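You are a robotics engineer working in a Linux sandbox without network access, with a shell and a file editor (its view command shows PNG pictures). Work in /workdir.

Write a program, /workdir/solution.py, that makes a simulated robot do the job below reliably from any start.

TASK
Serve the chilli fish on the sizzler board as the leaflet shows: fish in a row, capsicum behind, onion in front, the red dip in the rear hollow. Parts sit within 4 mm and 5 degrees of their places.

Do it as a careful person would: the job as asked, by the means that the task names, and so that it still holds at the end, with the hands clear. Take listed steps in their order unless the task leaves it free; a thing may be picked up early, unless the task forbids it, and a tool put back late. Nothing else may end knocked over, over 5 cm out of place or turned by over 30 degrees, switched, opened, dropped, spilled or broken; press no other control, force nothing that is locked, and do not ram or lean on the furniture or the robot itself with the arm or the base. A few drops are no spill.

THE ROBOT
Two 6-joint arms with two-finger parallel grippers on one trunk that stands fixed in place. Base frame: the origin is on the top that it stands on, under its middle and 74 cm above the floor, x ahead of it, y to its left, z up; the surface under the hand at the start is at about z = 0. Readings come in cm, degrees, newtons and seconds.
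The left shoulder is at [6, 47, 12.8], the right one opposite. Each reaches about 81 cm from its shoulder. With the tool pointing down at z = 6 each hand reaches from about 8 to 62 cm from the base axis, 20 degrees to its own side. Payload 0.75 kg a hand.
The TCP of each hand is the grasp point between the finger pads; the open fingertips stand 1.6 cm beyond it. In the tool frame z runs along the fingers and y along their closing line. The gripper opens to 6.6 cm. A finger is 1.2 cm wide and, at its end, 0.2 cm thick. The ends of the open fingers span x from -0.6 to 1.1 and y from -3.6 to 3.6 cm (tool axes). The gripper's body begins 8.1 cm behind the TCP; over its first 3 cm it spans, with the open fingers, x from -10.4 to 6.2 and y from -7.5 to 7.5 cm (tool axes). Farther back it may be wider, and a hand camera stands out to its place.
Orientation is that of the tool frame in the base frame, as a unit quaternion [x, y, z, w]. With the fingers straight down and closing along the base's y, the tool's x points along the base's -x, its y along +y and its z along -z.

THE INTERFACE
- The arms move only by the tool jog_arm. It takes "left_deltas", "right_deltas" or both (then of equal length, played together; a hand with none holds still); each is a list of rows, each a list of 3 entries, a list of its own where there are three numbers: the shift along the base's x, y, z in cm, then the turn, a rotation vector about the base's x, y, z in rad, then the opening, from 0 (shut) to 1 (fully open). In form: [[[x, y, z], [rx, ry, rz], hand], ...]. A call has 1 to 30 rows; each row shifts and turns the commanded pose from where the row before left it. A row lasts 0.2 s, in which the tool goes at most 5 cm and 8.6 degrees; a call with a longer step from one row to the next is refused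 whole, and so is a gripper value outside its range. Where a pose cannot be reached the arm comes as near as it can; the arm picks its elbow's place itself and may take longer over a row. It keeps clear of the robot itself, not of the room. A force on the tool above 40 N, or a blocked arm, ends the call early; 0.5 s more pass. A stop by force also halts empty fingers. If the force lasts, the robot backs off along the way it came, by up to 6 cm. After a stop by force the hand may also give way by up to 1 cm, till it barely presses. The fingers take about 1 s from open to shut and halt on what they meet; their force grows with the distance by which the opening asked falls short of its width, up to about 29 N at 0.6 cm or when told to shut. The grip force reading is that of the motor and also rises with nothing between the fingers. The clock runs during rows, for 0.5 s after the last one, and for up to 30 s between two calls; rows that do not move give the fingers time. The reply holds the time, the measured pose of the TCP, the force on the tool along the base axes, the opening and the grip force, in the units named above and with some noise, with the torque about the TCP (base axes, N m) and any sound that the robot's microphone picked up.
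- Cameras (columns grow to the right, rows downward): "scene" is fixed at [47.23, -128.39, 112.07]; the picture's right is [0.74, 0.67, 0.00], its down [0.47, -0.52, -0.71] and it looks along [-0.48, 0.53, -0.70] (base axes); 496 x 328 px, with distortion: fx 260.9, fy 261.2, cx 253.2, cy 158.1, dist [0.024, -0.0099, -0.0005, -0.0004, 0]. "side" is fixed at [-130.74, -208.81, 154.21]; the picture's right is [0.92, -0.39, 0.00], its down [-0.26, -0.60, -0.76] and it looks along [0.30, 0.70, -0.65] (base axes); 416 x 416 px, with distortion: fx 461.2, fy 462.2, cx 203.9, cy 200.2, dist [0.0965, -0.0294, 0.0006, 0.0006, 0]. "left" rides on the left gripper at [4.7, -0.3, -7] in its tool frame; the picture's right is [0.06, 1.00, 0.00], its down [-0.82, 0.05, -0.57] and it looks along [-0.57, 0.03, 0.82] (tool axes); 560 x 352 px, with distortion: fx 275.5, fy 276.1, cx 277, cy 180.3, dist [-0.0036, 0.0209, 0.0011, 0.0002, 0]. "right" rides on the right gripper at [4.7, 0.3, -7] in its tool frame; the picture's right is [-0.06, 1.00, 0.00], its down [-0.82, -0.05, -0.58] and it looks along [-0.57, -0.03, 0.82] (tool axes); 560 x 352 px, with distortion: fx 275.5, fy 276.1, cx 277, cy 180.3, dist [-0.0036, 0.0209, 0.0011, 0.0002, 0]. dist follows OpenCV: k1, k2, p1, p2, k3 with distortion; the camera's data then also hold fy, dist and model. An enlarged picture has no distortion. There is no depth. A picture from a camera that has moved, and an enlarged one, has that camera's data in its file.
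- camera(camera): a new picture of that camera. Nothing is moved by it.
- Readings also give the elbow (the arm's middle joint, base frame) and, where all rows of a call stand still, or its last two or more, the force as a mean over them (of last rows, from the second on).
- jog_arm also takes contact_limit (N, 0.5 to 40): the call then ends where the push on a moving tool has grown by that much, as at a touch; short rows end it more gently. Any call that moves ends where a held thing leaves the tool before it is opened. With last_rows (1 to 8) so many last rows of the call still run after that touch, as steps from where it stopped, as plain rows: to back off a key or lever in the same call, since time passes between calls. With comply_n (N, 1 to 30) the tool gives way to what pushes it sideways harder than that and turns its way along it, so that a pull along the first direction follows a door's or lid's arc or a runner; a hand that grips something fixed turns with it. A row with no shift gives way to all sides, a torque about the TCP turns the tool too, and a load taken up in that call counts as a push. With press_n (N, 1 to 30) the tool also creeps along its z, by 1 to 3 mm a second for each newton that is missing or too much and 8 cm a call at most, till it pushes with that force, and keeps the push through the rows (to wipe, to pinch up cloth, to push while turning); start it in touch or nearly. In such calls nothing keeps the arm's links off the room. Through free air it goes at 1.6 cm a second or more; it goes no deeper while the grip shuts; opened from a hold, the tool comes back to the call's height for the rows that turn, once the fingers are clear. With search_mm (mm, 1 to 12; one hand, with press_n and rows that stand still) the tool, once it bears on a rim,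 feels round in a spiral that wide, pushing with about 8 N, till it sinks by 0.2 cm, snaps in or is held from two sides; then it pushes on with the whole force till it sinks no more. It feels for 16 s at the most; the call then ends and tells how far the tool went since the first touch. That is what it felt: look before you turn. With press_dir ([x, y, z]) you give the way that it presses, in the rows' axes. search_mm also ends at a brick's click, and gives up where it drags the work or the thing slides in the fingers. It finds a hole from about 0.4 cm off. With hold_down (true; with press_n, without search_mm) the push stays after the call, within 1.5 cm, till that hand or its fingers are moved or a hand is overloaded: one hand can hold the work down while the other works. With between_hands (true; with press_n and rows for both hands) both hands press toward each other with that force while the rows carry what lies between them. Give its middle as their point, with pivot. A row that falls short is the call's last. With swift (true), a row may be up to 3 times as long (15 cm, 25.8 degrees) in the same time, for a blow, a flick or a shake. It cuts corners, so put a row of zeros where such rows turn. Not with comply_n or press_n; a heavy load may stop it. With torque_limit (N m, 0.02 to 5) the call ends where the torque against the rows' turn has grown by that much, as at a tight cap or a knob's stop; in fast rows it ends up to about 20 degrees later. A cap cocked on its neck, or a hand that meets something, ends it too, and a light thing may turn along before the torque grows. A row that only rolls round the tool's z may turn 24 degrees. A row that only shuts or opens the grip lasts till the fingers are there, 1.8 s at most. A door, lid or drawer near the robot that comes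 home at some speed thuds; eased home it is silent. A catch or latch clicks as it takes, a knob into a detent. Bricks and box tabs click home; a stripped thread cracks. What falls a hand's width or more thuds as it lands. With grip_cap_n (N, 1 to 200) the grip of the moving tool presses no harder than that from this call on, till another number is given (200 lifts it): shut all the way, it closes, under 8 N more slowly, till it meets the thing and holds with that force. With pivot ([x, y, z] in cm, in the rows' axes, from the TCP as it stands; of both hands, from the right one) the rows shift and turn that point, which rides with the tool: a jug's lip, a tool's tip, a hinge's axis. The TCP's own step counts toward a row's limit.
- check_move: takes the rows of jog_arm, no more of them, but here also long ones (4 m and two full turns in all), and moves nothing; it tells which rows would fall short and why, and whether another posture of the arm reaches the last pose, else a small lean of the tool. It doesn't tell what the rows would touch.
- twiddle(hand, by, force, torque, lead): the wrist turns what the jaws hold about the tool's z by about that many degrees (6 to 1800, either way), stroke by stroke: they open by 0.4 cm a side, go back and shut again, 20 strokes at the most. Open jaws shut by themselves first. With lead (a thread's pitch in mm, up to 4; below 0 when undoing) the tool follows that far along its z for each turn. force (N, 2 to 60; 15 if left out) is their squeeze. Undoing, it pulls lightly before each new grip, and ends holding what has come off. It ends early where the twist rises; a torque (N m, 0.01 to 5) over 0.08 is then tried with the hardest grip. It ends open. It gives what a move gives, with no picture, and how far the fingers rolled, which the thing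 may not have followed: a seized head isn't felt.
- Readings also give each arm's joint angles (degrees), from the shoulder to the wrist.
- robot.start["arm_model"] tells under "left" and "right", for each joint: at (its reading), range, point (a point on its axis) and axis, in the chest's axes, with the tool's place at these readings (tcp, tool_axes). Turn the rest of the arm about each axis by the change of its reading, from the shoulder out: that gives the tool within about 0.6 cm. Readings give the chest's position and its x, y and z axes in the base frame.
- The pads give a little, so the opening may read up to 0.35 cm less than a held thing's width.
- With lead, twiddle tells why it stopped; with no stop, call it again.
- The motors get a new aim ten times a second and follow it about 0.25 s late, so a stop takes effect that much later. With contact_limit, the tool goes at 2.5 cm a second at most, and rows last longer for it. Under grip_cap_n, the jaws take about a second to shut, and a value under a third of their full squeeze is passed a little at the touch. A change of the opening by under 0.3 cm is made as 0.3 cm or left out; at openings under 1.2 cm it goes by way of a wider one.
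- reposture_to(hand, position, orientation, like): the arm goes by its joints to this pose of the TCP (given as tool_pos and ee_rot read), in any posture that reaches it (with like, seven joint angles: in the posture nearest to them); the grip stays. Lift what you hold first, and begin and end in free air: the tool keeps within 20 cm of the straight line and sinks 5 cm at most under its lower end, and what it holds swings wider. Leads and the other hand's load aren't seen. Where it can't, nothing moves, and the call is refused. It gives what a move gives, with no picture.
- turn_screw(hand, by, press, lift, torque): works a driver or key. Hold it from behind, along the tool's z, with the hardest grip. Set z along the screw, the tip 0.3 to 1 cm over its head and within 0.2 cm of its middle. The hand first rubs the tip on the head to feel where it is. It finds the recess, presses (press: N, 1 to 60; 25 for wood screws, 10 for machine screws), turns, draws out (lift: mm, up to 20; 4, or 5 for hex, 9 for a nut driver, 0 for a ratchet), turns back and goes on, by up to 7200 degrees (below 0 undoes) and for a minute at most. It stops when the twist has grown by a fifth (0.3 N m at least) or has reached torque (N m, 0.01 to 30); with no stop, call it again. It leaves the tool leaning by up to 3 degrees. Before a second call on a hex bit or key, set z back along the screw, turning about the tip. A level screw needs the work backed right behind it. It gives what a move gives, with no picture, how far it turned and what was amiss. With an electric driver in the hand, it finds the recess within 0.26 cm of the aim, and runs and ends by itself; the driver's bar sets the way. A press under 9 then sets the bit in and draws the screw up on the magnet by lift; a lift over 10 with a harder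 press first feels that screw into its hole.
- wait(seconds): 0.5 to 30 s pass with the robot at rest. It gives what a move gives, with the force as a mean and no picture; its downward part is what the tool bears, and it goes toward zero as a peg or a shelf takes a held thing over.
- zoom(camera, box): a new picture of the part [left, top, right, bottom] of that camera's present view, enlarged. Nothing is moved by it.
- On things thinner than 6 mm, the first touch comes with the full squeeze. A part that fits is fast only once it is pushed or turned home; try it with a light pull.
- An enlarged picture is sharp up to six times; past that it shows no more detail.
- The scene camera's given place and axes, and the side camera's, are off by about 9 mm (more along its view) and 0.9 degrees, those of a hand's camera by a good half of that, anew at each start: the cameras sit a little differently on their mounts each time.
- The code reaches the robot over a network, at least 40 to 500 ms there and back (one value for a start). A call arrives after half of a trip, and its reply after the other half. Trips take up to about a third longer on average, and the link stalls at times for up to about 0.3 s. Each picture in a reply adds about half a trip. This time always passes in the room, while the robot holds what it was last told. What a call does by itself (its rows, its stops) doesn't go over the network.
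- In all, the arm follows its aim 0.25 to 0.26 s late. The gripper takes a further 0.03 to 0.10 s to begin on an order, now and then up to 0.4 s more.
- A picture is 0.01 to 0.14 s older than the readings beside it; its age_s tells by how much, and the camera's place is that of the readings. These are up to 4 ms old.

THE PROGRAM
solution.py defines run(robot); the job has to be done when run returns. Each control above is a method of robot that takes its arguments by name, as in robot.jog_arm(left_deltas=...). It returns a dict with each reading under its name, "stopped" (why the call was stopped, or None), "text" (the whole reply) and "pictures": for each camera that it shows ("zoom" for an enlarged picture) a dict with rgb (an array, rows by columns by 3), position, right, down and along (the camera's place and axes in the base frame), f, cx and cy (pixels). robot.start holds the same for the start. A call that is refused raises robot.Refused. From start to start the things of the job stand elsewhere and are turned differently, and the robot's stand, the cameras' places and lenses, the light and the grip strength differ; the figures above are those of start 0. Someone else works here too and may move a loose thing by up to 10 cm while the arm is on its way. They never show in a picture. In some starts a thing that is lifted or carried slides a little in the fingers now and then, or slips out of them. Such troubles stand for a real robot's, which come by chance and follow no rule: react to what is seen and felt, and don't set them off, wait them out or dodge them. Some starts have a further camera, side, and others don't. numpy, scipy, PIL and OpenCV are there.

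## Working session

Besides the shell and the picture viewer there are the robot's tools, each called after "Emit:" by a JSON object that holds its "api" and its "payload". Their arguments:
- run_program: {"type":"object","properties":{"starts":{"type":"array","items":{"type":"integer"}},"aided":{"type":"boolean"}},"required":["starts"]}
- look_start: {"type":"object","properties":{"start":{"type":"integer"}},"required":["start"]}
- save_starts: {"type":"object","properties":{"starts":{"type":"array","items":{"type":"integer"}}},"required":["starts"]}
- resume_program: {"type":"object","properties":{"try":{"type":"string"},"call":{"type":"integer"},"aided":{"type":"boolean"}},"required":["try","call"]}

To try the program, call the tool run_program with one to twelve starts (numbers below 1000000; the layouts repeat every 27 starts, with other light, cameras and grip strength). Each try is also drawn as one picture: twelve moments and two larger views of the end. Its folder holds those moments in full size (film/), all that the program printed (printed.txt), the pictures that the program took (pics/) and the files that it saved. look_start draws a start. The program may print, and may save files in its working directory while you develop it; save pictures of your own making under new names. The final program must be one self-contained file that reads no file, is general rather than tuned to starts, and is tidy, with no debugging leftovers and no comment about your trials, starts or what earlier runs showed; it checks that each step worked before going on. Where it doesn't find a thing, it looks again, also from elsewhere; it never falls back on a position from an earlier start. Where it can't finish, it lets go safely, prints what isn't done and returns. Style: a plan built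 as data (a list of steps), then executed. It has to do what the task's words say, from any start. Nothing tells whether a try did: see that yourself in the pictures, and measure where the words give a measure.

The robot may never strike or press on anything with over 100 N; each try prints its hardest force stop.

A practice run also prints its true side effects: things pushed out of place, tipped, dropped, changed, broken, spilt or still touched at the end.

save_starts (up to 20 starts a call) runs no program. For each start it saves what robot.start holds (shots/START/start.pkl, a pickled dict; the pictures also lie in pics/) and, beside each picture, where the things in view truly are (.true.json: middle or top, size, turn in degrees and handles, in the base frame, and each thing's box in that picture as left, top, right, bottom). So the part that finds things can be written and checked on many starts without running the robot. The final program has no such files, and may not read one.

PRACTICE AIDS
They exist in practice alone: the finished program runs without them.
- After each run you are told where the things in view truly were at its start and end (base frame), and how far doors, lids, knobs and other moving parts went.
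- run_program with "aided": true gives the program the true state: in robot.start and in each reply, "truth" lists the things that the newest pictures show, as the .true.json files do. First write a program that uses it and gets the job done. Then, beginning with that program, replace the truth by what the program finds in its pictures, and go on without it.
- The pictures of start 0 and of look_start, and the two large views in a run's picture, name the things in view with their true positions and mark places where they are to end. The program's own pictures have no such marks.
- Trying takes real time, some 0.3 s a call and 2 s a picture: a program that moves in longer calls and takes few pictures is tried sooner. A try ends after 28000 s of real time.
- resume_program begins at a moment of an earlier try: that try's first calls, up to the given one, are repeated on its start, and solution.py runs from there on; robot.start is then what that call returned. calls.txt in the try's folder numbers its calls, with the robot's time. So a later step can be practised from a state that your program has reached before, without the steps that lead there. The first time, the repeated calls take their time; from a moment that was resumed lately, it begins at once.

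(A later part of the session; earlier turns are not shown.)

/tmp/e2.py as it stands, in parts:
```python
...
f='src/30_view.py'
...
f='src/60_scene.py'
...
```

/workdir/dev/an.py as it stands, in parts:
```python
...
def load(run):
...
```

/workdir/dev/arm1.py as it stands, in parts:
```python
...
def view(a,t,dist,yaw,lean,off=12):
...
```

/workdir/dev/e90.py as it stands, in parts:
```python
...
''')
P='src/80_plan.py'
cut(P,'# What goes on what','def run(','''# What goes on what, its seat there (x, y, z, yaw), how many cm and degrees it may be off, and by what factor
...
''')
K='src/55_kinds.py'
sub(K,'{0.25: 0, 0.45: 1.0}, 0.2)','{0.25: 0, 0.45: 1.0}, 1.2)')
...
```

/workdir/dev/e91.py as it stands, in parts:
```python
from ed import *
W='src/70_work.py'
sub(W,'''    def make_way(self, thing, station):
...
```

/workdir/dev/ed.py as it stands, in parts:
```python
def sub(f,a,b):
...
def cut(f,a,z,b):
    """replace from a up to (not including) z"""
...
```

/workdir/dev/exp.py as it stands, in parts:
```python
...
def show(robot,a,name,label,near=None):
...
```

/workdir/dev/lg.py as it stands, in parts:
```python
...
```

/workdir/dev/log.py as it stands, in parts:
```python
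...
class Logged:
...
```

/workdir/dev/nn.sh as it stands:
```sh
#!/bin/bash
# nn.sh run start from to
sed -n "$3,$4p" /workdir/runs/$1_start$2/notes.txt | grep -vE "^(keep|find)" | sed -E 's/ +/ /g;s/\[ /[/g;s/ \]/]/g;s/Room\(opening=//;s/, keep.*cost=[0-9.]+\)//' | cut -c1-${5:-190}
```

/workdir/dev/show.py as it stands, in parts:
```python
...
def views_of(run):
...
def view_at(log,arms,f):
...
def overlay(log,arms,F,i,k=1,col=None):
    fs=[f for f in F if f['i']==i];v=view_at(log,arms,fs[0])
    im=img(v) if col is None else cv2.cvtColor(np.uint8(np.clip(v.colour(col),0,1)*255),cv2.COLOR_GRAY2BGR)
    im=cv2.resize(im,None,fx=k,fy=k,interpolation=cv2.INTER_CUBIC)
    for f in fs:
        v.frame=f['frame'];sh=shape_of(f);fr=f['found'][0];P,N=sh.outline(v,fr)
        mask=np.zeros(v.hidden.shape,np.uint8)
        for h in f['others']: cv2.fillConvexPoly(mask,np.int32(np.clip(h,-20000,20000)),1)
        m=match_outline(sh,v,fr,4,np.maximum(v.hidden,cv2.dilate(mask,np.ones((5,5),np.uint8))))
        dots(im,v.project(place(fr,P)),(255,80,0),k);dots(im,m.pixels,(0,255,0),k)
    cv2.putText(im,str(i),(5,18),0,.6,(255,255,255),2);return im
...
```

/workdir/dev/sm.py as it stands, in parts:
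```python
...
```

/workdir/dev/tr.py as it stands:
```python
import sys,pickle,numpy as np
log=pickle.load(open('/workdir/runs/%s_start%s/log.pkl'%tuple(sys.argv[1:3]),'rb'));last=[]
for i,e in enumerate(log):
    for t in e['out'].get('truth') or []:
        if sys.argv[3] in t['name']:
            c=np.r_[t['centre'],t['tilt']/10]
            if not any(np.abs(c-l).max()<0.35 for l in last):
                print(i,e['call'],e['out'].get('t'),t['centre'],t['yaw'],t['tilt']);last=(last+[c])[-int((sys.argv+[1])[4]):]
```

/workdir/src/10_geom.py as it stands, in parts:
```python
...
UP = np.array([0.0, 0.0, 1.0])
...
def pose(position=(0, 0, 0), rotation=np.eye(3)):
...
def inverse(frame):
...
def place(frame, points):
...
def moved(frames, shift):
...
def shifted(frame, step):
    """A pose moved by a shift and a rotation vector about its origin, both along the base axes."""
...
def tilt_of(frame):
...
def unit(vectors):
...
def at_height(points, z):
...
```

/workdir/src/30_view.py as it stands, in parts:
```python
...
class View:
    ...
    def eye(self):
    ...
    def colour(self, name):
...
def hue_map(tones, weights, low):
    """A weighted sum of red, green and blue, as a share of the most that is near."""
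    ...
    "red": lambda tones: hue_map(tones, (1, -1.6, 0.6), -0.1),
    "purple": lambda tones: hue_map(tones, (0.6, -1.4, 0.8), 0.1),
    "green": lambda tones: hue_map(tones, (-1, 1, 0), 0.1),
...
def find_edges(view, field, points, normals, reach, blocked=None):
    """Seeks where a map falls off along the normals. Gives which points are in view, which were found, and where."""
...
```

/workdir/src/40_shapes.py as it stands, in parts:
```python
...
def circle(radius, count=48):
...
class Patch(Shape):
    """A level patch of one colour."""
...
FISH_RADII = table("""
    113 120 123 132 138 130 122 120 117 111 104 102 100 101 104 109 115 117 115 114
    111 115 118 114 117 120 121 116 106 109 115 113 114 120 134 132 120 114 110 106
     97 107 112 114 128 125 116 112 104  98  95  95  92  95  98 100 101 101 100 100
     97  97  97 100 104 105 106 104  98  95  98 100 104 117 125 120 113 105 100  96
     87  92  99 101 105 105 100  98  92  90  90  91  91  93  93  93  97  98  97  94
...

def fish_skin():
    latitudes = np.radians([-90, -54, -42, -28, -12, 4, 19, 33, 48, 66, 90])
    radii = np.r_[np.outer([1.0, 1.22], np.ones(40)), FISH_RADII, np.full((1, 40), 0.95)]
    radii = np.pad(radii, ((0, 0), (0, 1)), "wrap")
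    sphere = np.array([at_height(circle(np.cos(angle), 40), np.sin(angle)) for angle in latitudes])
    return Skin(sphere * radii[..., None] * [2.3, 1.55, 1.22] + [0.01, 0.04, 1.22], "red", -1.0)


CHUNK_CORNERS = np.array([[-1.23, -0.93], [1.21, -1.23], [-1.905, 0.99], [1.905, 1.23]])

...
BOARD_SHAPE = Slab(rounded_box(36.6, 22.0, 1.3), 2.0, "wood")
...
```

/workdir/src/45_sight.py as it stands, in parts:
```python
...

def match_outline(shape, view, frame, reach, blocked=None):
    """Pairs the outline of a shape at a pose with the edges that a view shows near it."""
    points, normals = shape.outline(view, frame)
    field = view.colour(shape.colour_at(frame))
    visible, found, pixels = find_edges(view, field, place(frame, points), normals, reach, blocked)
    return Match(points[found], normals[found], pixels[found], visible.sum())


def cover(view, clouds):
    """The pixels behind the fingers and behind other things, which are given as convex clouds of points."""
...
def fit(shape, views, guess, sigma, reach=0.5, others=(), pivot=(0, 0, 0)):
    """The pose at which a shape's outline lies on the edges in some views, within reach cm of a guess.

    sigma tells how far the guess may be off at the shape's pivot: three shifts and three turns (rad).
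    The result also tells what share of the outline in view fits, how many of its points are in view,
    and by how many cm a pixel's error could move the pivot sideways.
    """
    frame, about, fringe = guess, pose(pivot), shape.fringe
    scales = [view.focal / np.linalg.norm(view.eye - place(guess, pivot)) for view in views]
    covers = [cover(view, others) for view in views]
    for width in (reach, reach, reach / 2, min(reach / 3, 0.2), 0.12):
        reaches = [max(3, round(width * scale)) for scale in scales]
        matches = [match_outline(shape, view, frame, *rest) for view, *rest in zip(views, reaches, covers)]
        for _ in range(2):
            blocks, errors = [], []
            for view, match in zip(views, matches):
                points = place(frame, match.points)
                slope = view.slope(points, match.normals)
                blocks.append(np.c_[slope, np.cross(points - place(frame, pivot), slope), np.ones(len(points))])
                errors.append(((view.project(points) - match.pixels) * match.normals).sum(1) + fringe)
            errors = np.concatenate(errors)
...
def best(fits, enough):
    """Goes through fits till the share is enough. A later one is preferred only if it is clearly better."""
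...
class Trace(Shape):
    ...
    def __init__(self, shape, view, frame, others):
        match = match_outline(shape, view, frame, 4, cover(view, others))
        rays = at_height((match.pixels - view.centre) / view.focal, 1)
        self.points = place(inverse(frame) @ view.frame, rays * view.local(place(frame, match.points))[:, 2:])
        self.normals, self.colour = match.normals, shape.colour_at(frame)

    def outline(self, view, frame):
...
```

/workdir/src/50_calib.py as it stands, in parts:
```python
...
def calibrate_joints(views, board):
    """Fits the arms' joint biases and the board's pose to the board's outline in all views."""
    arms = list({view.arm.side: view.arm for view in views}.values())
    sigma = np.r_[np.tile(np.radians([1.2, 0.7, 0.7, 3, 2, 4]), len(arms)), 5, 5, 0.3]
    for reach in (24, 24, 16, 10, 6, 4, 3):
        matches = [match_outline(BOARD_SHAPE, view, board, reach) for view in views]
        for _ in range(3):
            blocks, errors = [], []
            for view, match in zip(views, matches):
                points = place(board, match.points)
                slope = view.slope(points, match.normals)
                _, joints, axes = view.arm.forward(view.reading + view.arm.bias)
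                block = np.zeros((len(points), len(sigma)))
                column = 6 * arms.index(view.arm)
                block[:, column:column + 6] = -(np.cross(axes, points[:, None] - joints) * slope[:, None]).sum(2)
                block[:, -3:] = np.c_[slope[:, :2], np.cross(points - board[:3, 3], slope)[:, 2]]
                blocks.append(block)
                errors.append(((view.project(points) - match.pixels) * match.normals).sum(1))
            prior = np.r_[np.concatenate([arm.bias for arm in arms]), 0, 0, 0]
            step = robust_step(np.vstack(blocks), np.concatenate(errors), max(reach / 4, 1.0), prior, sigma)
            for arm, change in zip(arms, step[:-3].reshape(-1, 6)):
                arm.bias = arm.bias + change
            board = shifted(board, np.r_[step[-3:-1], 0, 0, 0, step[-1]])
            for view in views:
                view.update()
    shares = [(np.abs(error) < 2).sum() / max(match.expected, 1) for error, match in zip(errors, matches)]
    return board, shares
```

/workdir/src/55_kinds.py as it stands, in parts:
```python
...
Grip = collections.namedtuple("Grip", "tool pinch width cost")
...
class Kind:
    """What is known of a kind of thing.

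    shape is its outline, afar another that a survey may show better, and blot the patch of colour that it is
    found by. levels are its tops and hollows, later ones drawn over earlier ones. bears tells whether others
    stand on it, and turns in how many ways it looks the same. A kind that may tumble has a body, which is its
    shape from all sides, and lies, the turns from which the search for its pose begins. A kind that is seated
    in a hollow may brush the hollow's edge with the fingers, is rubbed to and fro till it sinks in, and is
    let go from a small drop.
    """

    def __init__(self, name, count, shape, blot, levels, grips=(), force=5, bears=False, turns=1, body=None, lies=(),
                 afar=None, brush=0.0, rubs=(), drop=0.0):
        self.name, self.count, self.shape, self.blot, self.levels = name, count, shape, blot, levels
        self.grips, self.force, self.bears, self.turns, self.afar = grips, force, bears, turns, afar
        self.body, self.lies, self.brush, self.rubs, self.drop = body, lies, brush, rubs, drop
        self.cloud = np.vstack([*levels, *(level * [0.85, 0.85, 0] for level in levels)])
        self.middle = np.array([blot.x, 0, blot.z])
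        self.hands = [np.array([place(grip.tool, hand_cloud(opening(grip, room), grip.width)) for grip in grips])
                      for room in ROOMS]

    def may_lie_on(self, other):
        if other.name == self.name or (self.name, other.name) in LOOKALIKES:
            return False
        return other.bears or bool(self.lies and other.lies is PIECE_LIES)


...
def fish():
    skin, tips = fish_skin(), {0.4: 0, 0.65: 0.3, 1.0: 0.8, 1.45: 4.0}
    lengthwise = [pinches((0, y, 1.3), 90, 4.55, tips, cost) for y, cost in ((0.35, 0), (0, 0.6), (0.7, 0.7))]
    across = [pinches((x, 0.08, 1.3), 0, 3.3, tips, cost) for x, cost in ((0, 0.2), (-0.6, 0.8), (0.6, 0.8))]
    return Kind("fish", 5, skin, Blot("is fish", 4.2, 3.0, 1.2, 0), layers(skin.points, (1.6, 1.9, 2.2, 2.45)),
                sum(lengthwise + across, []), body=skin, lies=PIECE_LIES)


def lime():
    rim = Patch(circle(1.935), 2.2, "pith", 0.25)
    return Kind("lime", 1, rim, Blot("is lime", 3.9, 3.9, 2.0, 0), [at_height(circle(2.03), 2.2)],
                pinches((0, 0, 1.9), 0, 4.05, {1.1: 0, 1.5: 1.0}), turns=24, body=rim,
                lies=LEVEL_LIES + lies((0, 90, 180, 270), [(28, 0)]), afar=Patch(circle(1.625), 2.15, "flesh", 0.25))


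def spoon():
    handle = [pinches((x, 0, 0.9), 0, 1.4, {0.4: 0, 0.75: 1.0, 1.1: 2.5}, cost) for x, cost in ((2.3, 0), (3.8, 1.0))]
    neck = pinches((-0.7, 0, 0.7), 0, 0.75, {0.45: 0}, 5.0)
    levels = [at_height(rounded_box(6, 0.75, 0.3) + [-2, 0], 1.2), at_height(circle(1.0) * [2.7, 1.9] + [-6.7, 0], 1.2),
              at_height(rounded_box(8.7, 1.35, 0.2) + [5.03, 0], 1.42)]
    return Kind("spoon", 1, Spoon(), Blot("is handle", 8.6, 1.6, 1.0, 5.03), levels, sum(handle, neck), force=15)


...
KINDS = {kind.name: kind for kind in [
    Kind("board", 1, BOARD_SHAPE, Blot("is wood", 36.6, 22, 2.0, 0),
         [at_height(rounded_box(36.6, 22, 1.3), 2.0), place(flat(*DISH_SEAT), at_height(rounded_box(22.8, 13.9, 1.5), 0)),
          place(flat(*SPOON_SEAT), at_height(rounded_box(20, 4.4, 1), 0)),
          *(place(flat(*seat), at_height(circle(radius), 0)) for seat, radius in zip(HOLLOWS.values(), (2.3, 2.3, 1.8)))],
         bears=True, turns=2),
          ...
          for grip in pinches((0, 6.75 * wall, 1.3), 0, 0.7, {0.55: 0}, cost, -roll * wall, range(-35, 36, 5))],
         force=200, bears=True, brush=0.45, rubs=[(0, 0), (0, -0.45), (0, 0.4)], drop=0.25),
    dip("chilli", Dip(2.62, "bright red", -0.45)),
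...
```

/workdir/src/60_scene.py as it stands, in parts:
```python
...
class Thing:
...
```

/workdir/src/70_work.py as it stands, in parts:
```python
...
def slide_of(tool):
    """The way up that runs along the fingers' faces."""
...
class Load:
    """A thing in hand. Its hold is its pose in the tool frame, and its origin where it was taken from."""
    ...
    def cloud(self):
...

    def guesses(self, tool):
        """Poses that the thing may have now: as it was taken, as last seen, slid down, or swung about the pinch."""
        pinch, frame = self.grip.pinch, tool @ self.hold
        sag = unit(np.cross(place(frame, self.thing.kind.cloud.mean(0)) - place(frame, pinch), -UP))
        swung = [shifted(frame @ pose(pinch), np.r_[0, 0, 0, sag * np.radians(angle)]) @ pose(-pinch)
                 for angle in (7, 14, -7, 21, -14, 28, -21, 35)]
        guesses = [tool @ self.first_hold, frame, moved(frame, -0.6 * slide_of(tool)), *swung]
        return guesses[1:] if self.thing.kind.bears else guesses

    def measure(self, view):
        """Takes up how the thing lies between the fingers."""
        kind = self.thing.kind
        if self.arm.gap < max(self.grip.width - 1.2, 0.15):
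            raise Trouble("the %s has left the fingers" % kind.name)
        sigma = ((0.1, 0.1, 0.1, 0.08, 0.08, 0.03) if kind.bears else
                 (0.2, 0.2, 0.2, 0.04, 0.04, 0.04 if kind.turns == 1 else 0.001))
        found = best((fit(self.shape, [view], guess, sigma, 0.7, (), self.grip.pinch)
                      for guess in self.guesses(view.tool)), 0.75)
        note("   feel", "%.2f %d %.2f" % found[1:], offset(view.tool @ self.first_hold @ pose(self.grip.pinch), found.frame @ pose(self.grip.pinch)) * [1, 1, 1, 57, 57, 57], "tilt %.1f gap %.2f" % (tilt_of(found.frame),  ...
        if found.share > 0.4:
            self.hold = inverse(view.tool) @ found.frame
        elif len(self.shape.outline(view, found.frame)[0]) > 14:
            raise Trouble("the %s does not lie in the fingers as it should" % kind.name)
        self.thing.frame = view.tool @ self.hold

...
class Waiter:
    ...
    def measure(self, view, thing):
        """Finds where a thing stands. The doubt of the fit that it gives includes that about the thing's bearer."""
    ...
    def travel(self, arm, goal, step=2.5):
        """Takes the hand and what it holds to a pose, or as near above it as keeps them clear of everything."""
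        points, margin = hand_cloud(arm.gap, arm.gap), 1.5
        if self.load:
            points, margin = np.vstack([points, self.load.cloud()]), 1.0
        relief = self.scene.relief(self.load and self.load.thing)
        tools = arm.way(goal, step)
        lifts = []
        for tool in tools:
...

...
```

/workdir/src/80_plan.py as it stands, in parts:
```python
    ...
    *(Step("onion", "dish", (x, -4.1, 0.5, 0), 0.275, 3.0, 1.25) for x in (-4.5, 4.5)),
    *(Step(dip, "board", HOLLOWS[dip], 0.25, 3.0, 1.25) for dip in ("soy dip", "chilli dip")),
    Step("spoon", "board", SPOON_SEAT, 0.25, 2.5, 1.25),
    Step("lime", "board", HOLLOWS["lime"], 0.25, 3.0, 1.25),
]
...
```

```bash
cd /workdir && cat > dev/e92.py <<'EOF'
from ed import *
S='src/45_sight.py'
sub(S,'''def match_outline(shape, view, frame, reach, blocked=None):
    """Pairs the outline of a shape at a pose with the edges that a view shows near it."""
    points, normals = shape.outline(view, frame)
    field = view.colour(shape.colour_at(frame))
    visible, found, pixels = find_edges(view, field, place(frame, points), normals, reach, blocked)
''','''def match_outline(shape, colour, frame, view, reach, blocked=None):
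    """Pairs the outline of a shape at a pose with the edges of a colour that a view shows near it."""
    points, normals = shape.outline(view, frame)
    visible, found, pixels = find_edges(view, view.colour(colour), place(frame, points), normals, reach, blocked)
''')
sub(S,'frame, about, fringe = guess, pose(pivot), shape.fringe','frame, about, fringe, colour = guess, pose(pivot), shape.fringe, shape.colour_at(guess)')
sub(S,'[match_outline(shape, view, frame, *rest) for view, *rest in zip(views, reaches, covers)]','[match_outline(shape, colour, frame, *sight) for sight in zip(views, reaches, covers)]')
sub(S,'''        match = match_outline(shape, view, frame, 4, cover(view, others))
''','''        self.colour = shape.colour_at(frame)
        match = match_outline(shape, self.colour, frame, view, 4, cover(view, others))
''')
sub(S,'self.normals, self.colour = match.normals, shape.colour_at(frame)','self.normals = match.normals')
sub('src/50_calib.py','match_outline(BOARD_SHAPE, view, board, reach)','match_outline(BOARD_SHAPE, "wood", board, view, reach)')
sub('/workdir/dev/show.py','match_outline(sh,v,fr,4,','match_outline(sh,sh.colour_at(f["guess"]),fr,v,4,')
H='src/40_shapes.py'
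cut(H,'def fish_skin():','CHUNK_CORNERS = ','''class Fish(Skin):
    """A fish piece. On the board its colour has to be told from the wood's."""

    def __init__(self):
        latitudes = np.radians([-90, -54, -42, -28, -12, 4, 19, 33, 48, 66, 90])
        radii = np.r_[np.outer([1.0, 1.22], np.ones(40)), FISH_RADII, np.full((1, 40), 0.95)]
        radii = np.pad(radii, ((0, 0), (0, 1)), "wrap")
        sphere = np.array([at_height(circle(np.cos(angle), 40), np.sin(angle)) for angle in latitudes])
        super().__init__(sphere * radii[..., None] * [2.3, 1.55, 1.22] + [0.01, 0.04, 1.22], "red", -1.0)

    def colour_at(self, frame):
        return "crimson" if 1.95 < frame[2, 3] < 2.3 else "red"


''')
sub('src/30_view.py','''    "purple": lambda''','''    "crimson": lambda tones: hue_map(tones, (1, -2.2, 1.2), -0.1),
    "purple": lambda''')
K='src/55_kinds.py'
sub(K,'skin, tips = fish_skin(),','skin, tips = Fish(),')
sub(K,'Patch(circle(1.935), 2.2, "pith", 0.25)','Patch(circle(1.985), 2.15, "pith", 0.25)')
sub(K,'''    let go from a small drop.
''','''    let go from a small drop. sway is by how many degrees it may sag in the fingers.
''')
sub(K,'afar=None, brush=0.0, rubs=(), drop=0.0):','afar=None, brush=0.0, rubs=(), drop=0.0, sway=0):')
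sub(K,'self.body, self.lies, self.brush, self.rubs, self.drop = body, lies, brush, rubs, drop','self.body, self.lies, self.brush, self.rubs, self.drop, self.sway = body, lies, brush, rubs, drop, sway')
sub(K,'sum(handle, neck), force=15)','sum(handle, neck),\n                force=15, sway=10)')
sub(K,'(0, 0.4)], drop=0.25),','(0, 0.4)], drop=0.25, sway=27),')
W='src/70_work.py'
cut(W,'    def guesses(self, tool):','    def measure(self, view):','''    def swung(self, frame, angle):
        """A pose turned about the pinch, the way that the thing's weight pulls."""
        pinch = self.grip.pinch
        sag = unit(np.cross(place(frame, self.thing.kind.cloud.mean(0)) - place(frame, pinch), -UP))
        return shifted(frame @ pose(pinch), np.r_[0, 0, 0, sag * np.radians(angle)]) @ pose(-pinch)

    def space(self):
        """The points in the tool frame that the thing fills, as it lies now and as it would if it sagged."""
        sagged = self.first_hold @ self.swung(np.eye(4), self.thing.kind.sway)
        return np.vstack([self.cloud(), place(sagged, self.thing.kind.cloud)])

    def guesses(self, tool):
        """Poses that the thing may have now: as it was taken, as last seen, slid down, or swung about the pinch."""
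        frame = tool @ self.hold
        swung = [self.swung(frame, angle) for angle in (7, 14, -7, 21, -14, 28, -21, 35)]
        guesses = [tool @ self.first_hold, frame, moved(frame, -0.6 * slide_of(tool)), *swung]
        return guesses[1:] if self.thing.kind.bears else guesses

''')
sub(W,'for guess in self.guesses(view.tool)), 0.75)','for guess in self.guesses(view.tool)), 0.92 if kind.bears else 0.75)')
sub(W,'np.vstack([points, self.load.cloud()]), 1.0','np.vstack([points, self.load.space()]), 1.0')
P='src/80_plan.py'
sub(P,'HOLLOWS[dip], 0.25, 3.0, 1.25)','HOLLOWS[dip], 0.23, 3.0, 1.3)')
sub(P,'HOLLOWS["lime"], 0.25, 3.0, 1.25)','HOLLOWS["lime"], 0.19, 3.0, 1.45)')
EOF
python3 dev/e92.py; dev/mk2.sh
cat > dev/w3.py <<'EOF'
from show import *
for run,i in (('023_start63',66),('020_start34',126),('020_start34',186),('020_start33',119),('021_start61',128),('021_start32',126),('023_start75',70)):
    log,arms,F=views_of('runs/'+run);fs=[f for f in F if f['i']==i and f['kind']=='dish'];f=fs[0];v=view_at(log,arms,f);K=KINDS['dish']
    L=Load.__new__(Load);L.thing=Thing(K,f['guess']);L.grip=Grip(None,np.array(f['pivot']),0,0);L.hold=L.first_hold=inverse(v.tool)@f['guess']
    R=[fit(K.shape,[v],g,f['sigma'],.7,(),f['pivot']) for g in L.guesses(v.tool)]
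    print(run,i,[t['tilt'] for t in log[i]['out']['truth'] if 'dish' in t['name']],' '.join('%.2f:%d'%(r.share,tilt_of(r.frame)) for r in R),'->',round(tilt_of(best(R,.92).frame)))
print(place(L.swung(np.eye(4),27),K.cloud)[:,2].min())
EOF
python3 dev/w3.py
```

```text
023_start63 66 [12] 0.81:1 0.81:3 0.99:11 0.99:11 0.81:1 0.00:20 0.37:15 0.00:27 0.38:15 0.00:34 -> 12
020_start34 126 [17] 0.57:2 0.76:6 0.71:6 0.89:16 0.37:3 0.89:16 0.24:10 0.00:28 0.00:20 0.00:35 -> 16
020_start34 186 [23] 0.52:2 0.47:0 0.44:2 0.84:13 0.44:9 0.98:23 0.05:8 0.97:23 0.00:20 0.13:37 -> 23
020_start33 119 [23] 0.60:3 0.60:2 0.60:3 0.83:13 0.52:9 1.00:22 0.35:15 1.00:22 0.05:15 0.16:36 -> 22
021_start61 128 [24] 0.51:3 0.50:1 0.51:3 0.77:15 0.26:5 1.00:25 0.12:11 1.00:25 0.00:20 0.00:35 -> 25
021_start32 126 [23] 0.58:3 0.57:2 0.57:4 0.94:13 0.55:12 0.99:23 0.25:16 0.99:23 0.04:15 0.13:35 -> 13
023_start75 70 [21] 0.31:1 0.38:3 0.49:10 0.58:10 0.48:8 0.76:20 0.47:9 0.74:20 0.14:20 0.00:35 -> 21
-5.720460809331015
```

```bash
cd /workdir && for x in 58:702 75:514 76:518 54:211 62:162 62:375 63:884; do n=${x%:*}; l=${x#*:}; echo "== $x"; dev/nn.sh 023 $n $((l-6)) $l 170; done
```

```text
== 58:702
 align dish 0.15 3 0.28 [0.03 0.02 0.01 0.05 -0. -0.08]
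 align board 1.00 101 0.17 [0.04 0.05 0. -0.12 -0.19 0.01]
 measure spoon 0.27 45 0.07 [43.08 -39.29 0.01] -174.8 TRUE-est [0.11 0.82 0.38] yaw -6.5 tilt 0 pic 774
 align dish 0.00 0 0.30 [0. 0. 0. 0. 0. 0.]
 align board 0.00 0 0.30 [0. 0. 0. 0. 0. 0.]
 measure spoon 0.43 50 0.10 [43.37 -39.52 0.] 178.5 TRUE-est [-0.18 1.05 0.39] yaw 0.2 tilt 0 pic 777
TROUBLE spoon the spoon is not where it was
== 75:514
 align tray 0.97 52 0.19 [-0.02 -0.08 0. -0.04 -0.12 -0.42]
 measure soy dip 0.98 51 0.01 [37.5 31.24 0.37] 31.6 TRUE-est [0.1 -0.16 0.03] yaw -122.1 tilt 0 pic 664
CHECK soy dip 0 41.28 120.1 t=1177 far
LEG left [0. 0. 3.3] 5.60 tip 2.50 lean 29 cost 8.8 [37.5 31.24] -> [39.12 -10.01 1.4] 136 tilt 0
 home soy dip 0.94 51 0.02 [37.46 31.23 0.37] 31.6 TRUE-est [0.14 -0.15 0.03] yaw -122.1 tilt 0 pic 667
 home soy dip 0.07 51 0.14 [39.24 30.95 0.41] 31.6 TRUE-est [-6.97 3.88 -0.01] yaw -120.1 tilt 0 pic 671
TROUBLE soy dip the soy dip is not where it was
== 76:518
 set [-0.02 0.02 -0.35 -0.14 0.08 0.01] [1.2 -2.2 -0.9] drop 0.25
 align dish 0.95 27 0.05 [0.01 0.02 -0.02 -0.03 0.01 0.05]
 measure onion 0.97 38 0.02 [33.59 8.3 1.91] -91.9 TRUE-est [0.02 0.02 0.04] yaw -0.2 tilt 0 pic 621
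CHECK onion 2 0.07 0.2 t=1027 (0.0 0.1 0.0|0|0)
 align tray 0.97 61 0.18 [0.05 -0.03 -0.01 -0.08 -0.08 -0.12]
 measure soy dip 0.05 51 0.18 [38.6 33.88 0.4] -2.0 TRUE-est [-0.29 6.03 0.] yaw -85.1 tilt 0 pic 623
TROUBLE soy dip the soy dip is not where it was
== 54:211
 set [0.15 0.02 -0.18 -0. -0.32 0.58] [-0.2 0.1 1.3] drop 0.18
 align dish 0.97 59 0.05 [-0.01 -0.07 0.01 -0.27 -0.04 0.02]
 measure fish 0.94 45 0.01 [38.76 19.32 1.9] -0.6 TRUE-est [-0.02 0. -0.02] yaw -1.0 tilt 0 pic 273
CHECK fish 2 0.10 -0.7 t=476 (-0.1 -0.1 0.0|-1|0)
 align tray 0.99 60 0.15 [-0.02 0.07 -0.02 -0.01 0.17 -0.04]
 measure fish 0.13 46 0.07 [27.71 -22.49 0.4] 14.6 TRUE-est [2.15 -3.95 -0.03] yaw -7.2 tilt 0 pic 276
TROUBLE fish the fish is not where it was
== 62:162
 set [-0.01 0.04 -0.35 0.09 -0. -0.02] [-0.4 1. 1.] drop 0.25
 align dish 0.97 87 0.03 [-0.02 -0.04 -0.07 -0.03 0.06 -0.1]
 measure fish 0.92 45 0.01 [32.99 9.88 1.94] -3.3 TRUE-est [0.06 -0.03 -0.07] yaw 0.2 tilt 0 pic 210
CHECK fish 2 0.07 -1.4 t=343 (0.2 0.1 0.0|-2|0)
 align tray 0.99 47 0.16 [-0.05 -0.13 0.04 -0.16 0.15 0.05]
 measure fish 0.00 48 0.60 [29.17 -34.99 0.4] -5.2 TRUE-est [1.69 -4.56 -0.03] yaw -1.0 tilt 0 pic 214
TROUBLE fish the fish is not where it was
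== 62:375
 align dish 0.94 41 0.05 [0.01 0.01 0.04 0.02 0.06 0.01]
 home capsicum 0.80 38 0.03 [36.59 -2.93 1.92] -92.0 TRUE-est [-0.17 0.08 0.03] yaw -0.1 tilt 0 pic 495
 align dish 0.91 36 0.05 [-0.01 0.05 0.01 0.02 0.01 0.08]
 home capsicum 0.89 35 0.03 [36.6 -2.95 1.91] -91.7 TRUE-est [-0.18 0.1 0.04] yaw -0.4 tilt 0 pic 497
 at 0.7 [0.05 -0.02 -0.06 -0. -0. 0.] [1. 2. -0.2]
 shut 0.09 3.65 1.50
TROUBLE capsicum the fingers did not close on the capsicum as they should
== 63:884
CHECK spoon 0 55.00 -95.3 t=2360 far
LEG right [2.3 0. 1.] 1.40 tip 0.85 lean -10 cost 16.7 [47.43 -43.45] -> [27.1 7.66 1.4] -85 tilt 0
 home spoon 0.79 24 0.07 [47.29 -43.61 -0.05] 179.0 TRUE-est [0.46 -0.05 0.04] yaw -0.1 tilt 0 pic 1279
 home spoon 0.95 27 0.07 [47.51 -43.49 -0.1] 179.0 TRUE-est [0.24 -0.17 0.09] yaw -0.0 tilt 0 pic 1283
 home spoon 0.92 27 0.08 [47.5 -43.56 -0.09] 178.6 TRUE-est [0.25 -0.2 0.08] yaw 0.3 tilt 0 pic 1286
 at 0.2 [-0.24 -0.08 -0.81 -0. 0.02 0.] [-5.4 0. 24.4]
TROUBLE spoon the fingers do not get down beside the spoon
```

```bash
cd /workdir && dev/nn.sh 023 58 690 712 170; python3 dev/tr.py 023 58 spoon | head -5; echo; dev/nn.sh 023 62 362 420 170; python3 dev/lg.py 023 62 492 503; python3 dev/tr.py 023 62 capsicum 3 | head -20; python3 dev/sm.py 023 62:495,497 58:774,777
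```

```text
 align board 0.95 87 0.04 [0.19 0.08 0.11 -0.25 -0.02 0.37]
 measure chilli dip 0.90 51 0.01 [44.07 -10.91 1.45] -176.3 TRUE-est [0.17 -0.04 -0.05] yaw -96.0 tilt 0 pic 770
CHECK chilli dip 2 0.18 -90.0 t=1365 (0.1 -0.0 0.0|0|0)
 align dish 0.00 0 0.30 [0. 0. 0. 0. 0. 0.]
 align board 0.99 42 0.22 [0. 0.01 0. 0.03 -0.2 0.2]
 measure spoon 0.45 40 0.06 [42.86 -38.36 -0.] -174.2 TRUE-est [0.32 -0.1 0.39] yaw -7.0 tilt 0 pic 772
 align dish 0.15 3 0.28 [0.03 0.02 0.01 0.05 -0. -0.08]
 align board 1.00 101 0.17 [0.04 0.05 0. -0.12 -0.19 0.01]
 measure spoon 0.27 45 0.07 [43.08 -39.29 0.01] -174.8 TRUE-est [0.11 0.82 0.38] yaw -6.5 tilt 0 pic 774
 align dish 0.00 0 0.30 [0. 0. 0. 0. 0. 0.]
 align board 0.00 0 0.30 [0. 0. 0. 0. 0. 0.]
 measure spoon 0.43 50 0.10 [43.37 -39.52 0.] 178.5 TRUE-est [-0.18 1.05 0.39] yaw 0.2 tilt 0 pic 777
TROUBLE spoon the spoon is not where it was
0 start 0.0 [43.0, -40.1, 1.1] -177.0 0
230 jog_arm 422.9 [42.4, -38.8, 1.1] 178.0 0
817 jog_arm 1450.5 [42.4, -38.7, 5.3] 179.0 0
819 jog_arm 1455.2 [28.1, 6.2, 4.9] -88.0 1
823 jog_arm 1459.4 [28.0, 6.2, 3.1] -86.0 0

 measure capsicum 0.97 38 0.02 [36.57 -2.9 1.89] -91.7 TRUE-est [-0.15 0.05 0.06] yaw -0.3 tilt 0 pic 486
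 align dish 0.97 28 0.05 [-0.04 -0.04 0.01 -0.01 0.03 0.05]
 measure capsicum 0.99 38 0.02 [36.56 -2.91 1.89] -91.8 TRUE-est [-0.14 0.06 0.06] yaw -0.2 tilt 0 pic 488
CHECK capsicum 3 0.23 -0.1 t=775 (0.1 -0.4 0.0|-1|0)
LEG right [0. 0.35 0.8] 3.65 tip 0.35 lean 10 cost 5.5 [36.56 -2.91] -> [36.78 -2.89 1.9] -91 tilt 0
 align dish 0.94 60 0.04 [0.04 0.02 0.05 0.06 -0.04 -0.04]
 home capsicum 0.94 38 0.02 [36.57 -2.94 1.92] -91.8 TRUE-est [-0.15 0.09 0.03] yaw -0.3 tilt 0 pic 491
 align dish 0.94 41 0.05 [0.01 0.01 0.04 0.02 0.06 0.01]
 home capsicum 0.80 38 0.03 [36.59 -2.93 1.92] -92.0 TRUE-est [-0.17 0.08 0.03] yaw -0.1 tilt 0 pic 495
 align dish 0.91 36 0.05 [-0.01 0.05 0.01 0.02 0.01 0.08]
 home capsicum 0.89 35 0.03 [36.6 -2.95 1.91] -91.7 TRUE-est [-0.18 0.1 0.04] yaw -0.4 tilt 0 pic 497
 at 0.7 [0.05 -0.02 -0.06 -0. -0. 0.] [1. 2. -0.2]
 shut 0.09 3.65 1.50
TROUBLE capsicum the fingers did not close on the capsicum as they should
SURVEY, missing []
 align dish 0.96 47 0.04 [-0.1 0.19 0.05 0.07 -0.04 0.06]
 measure capsicum 0.97 38 0.02 [37.28 -2.81 1.89] -90.7 TRUE-est [-0.13 0.07 0.06] yaw -0.3 tilt 0 pic 532
CHECK capsicum 0 0.46 1.0 t=855 (0.0 0.3 0.0|0|0)
LEG right [0. 0.35 0.8] 3.65 tip 0.35 lean -10 cost 5.7 [37.28 -2.81] -> [36.82 -2.88 1.9] -91 tilt 0
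 align dish 0.93 23 0.07 [0.01 -0.16 0.06 0.14 -0. -0.1]
 home capsicum 0.96 38 0.05 [37.18 -2.79 1.96] -90.9 TRUE-est [-0.03 0.05 -0.01] yaw -0.2 tilt 0 pic 535
 align dish 0.89 18 0.09 [0.13 -0.02 0.03 0.02 -0.04 -0.06]
 home capsicum 0.98 38 0.05 [37.15 -2.77 2.01] -91.1 TRUE-est [0. 0.03 -0.06] yaw 0.1 tilt 0 pic 538
 align dish 0.64 13 0.10 [0.13 -0.03 0.02 -0.04 -0.04 0.02]
 home capsicum 0.98 38 0.04 [37.15 -2.76 1.99] -91.2 TRUE-est [0.01 0.02 -0.04] yaw 0.1 tilt 0 pic 540
 at 0.7 [-0.08 0.03 0.12 0. 0. 0.] [0.4 -0.4 0.6]
 shut 3.60 3.65 5.50
 feel 0.95 26 0.06 [0.03 -0.12 -0.17 0.12 0.52 0.15] tilt 0.7 gap 3.59 TRUE-est [-0.25 0.09 0.23] yaw -0.4 tilt 1 pic 544
 feel 0.86 26 0.05 [0.01 -0.11 -0.18 0.27 1.52 0.4] tilt 1.9 gap 3.59 TRUE-est [-0.23 0.07 0.18] yaw -0.3 tilt 0 pic 547
 put [-0.06 0.13 -2.38 0.07 -0.08 0.04] 0.03
 feel 0.82 26 0.06 [0.01 -0.11 -0.17 0.34 1.47 0.58] tilt 1.9 gap 3.59 TRUE-est [-0.2 0.04 0.16] yaw -0.4 tilt 0 pic 549
 put [-0.09 -0.01 -2.28 0.07 -0.08 -0.14] 0.03
 feel 0.96 26 0.05 [0.05 -0.12 -0.14 -0.28 -0.47 0.08] tilt 0.2 gap 3.59 TRUE-est [-0.25 0.11 0.21] yaw 0.3 tilt 0 pic 551
 put [0.05 0.04 -1.04 -0.13 -0.13 0.49] 0.01
 set [0. -0.06 -0.39 -0.41 -0.07 -0.37] [1.6 3.4 -1.] drop 0.22
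 align dish 0.98 24 0.05 [0.07 -0.03 0.02 -0.01 0.02 -0.03]
 measure capsicum 0.98 38 0.02 [36.76 -2.83 1.93] -89.7 TRUE-est [-0.11 0.09 0.02] yaw -0.3 tilt 0 pic 559
CHECK capsicum 1 0.07 2.0 t=895 (0.0 -0.2 0.0|1|0)
 align tray 0.92 49 0.16 [0.19 -0.2 0.08 -0.24 -0.08 0.14]
 measure onion 0.98 38 0.02 [36.35 -35.05 0.43] 177.9 TRUE-est [0.48 0.01 0.02] yaw 0.1 tilt 0 pic 561
CHECK onion 0 42.08 -90.4 t=900 far
LEG right [0. 0.35 0.8] 3.65 tip 0.35 lean 10 cost 7.2 [36.35 -35.05] -> [28.89 6.37 1.9] -91 tilt 0
492 r 3 [0 0 0] g0.77 -> [35.21 -1.94 10.03] [61.8 33.9 65.8 74.1] F [ 1.8  2.8 -0.4] 5.1 0.1 
493 r 7 [ 1.1  -0.04 -6.6 ] g0.77 -> [36.16 -1.85  5.5 ] [60.9 37.4 68.5 68. ] F [0.7 1.5 1. ] 5.1 0.1 
494 r 5 [0.27 0.13 2.31] g0.77 -> [36.38 -1.99  5.56] [60.6 37.2 68.7 67.6] F [ 1.5  3.2 -0.9] 5.1 0.2 
495 camera {'camera': 'right'}
496 r 7 [-0.17 -0.15 -3.65] g0.77 -> [36.43 -1.91  4.03] [60.5 38.5 69.4 65.8] F [-0.2  0.6  1.6] 5.1 0.1 
497 camera {'camera': 'right'}
498 r 5 [0.07 0.28 2.16] g0.77 -> [36.32 -1.91  3.93] [60.6 38.3 69.8 65.4] F [ 1.   2.  -0.2] 5.1 0.0 
499 r 3 [0 0 0] g0.00 -> [36.44 -1.79  5.19] [60.5 36.9 70.  65.3] F [ 0. -1.  2.] 0.09 1.5 
500 r 3 [0 0 0] g0.10 -> [36.4  -1.79  5.21] [60.5 36.9 70.  65.4] F [ 0.3  0.  -0.7] 0.77 0.0 
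501 r 6 [ 0.08 -0.2   5.38] g0.10 -> [36.43 -2.07  9.17] [60.5 35.1 65.3 72.7] F [-0.4  0.3 -1.4] 0.77 0.0 
502 r 30 [ -9.18 -36.28  10.53] g0.10 -> [ 27.81 -37.88  22.11] [ 26.1 -24.2 115.3  87.6] F [1.5 2.1 1.1] 0.77 0.1 
503 r 3 [-0.67 -2.44  0.82] g0.10 -> [ 27.04 -40.38  22.98] [ 21.1 -27.8 116.3  89.4] F [ 2.   0.1 -0.5] 0.77 0.1 
0 start 0.0 [42.9, -35.5, 1.3] 78.0 0
0 start 0.0 [33.5, -49.2, 0.9] -109.0 0
384 jog_arm 634.9 [33.6, -49.2, 2.4] -109.0 0
386 jog_arm 636.0 [33.6, -49.2, 3.7] -109.0 0
387 jog_arm 641.4 [36.8, 6.0, 5.5] -91.0 2
391 jog_arm 645.2 [37.0, 5.8, 3.4] -92.0 2
393 jog_arm 646.9 [37.0, 5.8, 3.0] -92.0 1
401 camera None [42.9, -35.5, 1.3] 78.0 0
411 jog_arm 672.5 [43.1, -35.4, 2.7] 77.0 1
413 jog_arm 679.3 [37.1, -5.0, 5.0] -103.0 12
414 jog_arm 680.4 [36.6, -3.0, 4.9] -92.0 11
415 camera None [37.2, 6.0, 2.8] -92.0 0
419 jog_arm 685.8 [36.4, -3.2, 3.2] -92.0 11
422 jog_arm 689.5 [36.4, -3.1, 2.8] -91.0 1
439 jog_arm 711.8 [36.4, -3.0, 4.4] -91.0 0
439 jog_arm 711.8 [37.2, 6.0, 2.8] -92.0 0
441 jog_arm 713.2 [36.5, -3.0, 7.0] -91.0 0
442 jog_arm 714.1 [36.5, -2.9, 5.3] -93.0 0
446 jog_arm 717.7 [36.6, -3.1, 3.6] -94.0 0
446 jog_arm 717.7 [37.2, 6.0, 2.8] -92.0 0
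```

View /workdir/pics/m.png

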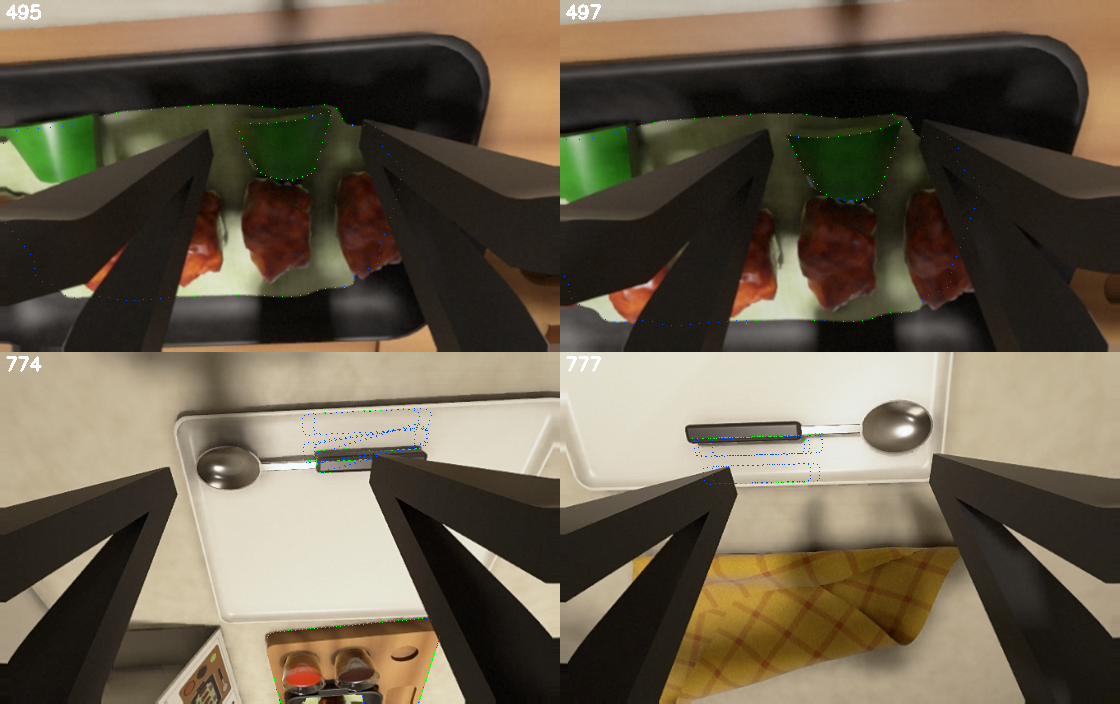

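```bash
cd /workdir; ls; ls src dev runs | head -150; wc -l src/*.py solution.py; cat dev/mk2.sh
```

```text
__pycache__
dev
old
pics
runs
shots
solution.py
src
start0
tab.py
dev:
a1.py
a2.py
a3.py
a4.py
a5.py
a6.py
a7.py
a8.py
ac.py
ac2.py
ac3.py
ac4.py
an.py
arm1.py
b1.py
b2.py
b3.py
b4.py
b5.py
b6.py
b7.py
b8.py
bad66.npy
base0.py
c1.py
c2.py
c3.py
c4.py
c5.py
c6.py
c7.py
c8.py
cams7.pkl
d1.py
d10.py
d11.py
d12.py
d13.py
d14.py
d15.py
d16.py
d17.py
d18.py
d19.py
d2.py
d3.py
d4.py
d5.py
d6.py
d7.py
d8.py
d9.py
dbg.py
e1.py
e2.py
e22.py
e3.py
e4.py
e5.py
e6.py
e90.py
e91.py
e92.py
ed.py
exp.py
fish.npy
fitshape.py
follows.pkl
fr1.py
fr2.py
g1.py
gs.py
kin0.py
leaf.npy
lg.py
lib.py
log.py
mk.sh
mk2.sh
mont.py
mounts.pkl
nn.sh
rect.py
replay.py
rf.py
show.py
sl.py
sl2.py
sm.py
sm2.sh
sp1.py
sp2.py
sp3.py
sp4.py
sp5.py
st.py
stitch.py
sv.py
tr.py
track.pkl
w1.py
w2.py
w3.py
x1.py
x10.py
x11.py
x2.py
x3.py
x4.py
x5.py
x6.py
x7.py
x8.py
x9.py
y1.py
y2.py
y3.py
y4.py
y5.py
y6.py
y7.py
z1.py
z2.py
z3.py
z4.py
z5.py
z6.py
z7.py
z8.py
z9.py

runs:
002_start1
004_start0
005_start0
006_start25
007_start25
008_start1
008_start18
008_start7
008_start8
009_start25
010_start25
011_start25
012_start25
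013_start16
013_start18
013_start21
013_start24
   101 src/10_geom.py
   207 src/20_arm.py
   218 src/30_view.py
   214 src/40_shapes.py
   126 src/45_sight.py
    68 src/50_calib.py
   179 src/55_kinds.py
   231 src/60_scene.py
    89 src/65_route.py
   536 src/70_work.py
    28 src/80_plan.py
  2075 solution.py
  4072 total
#!/bin/bash
cd /workdir; cat src/[1-8]*.py dev/log.py dev/dbg.py $1 > solution.py; python3 -m py_compile solution.py
```

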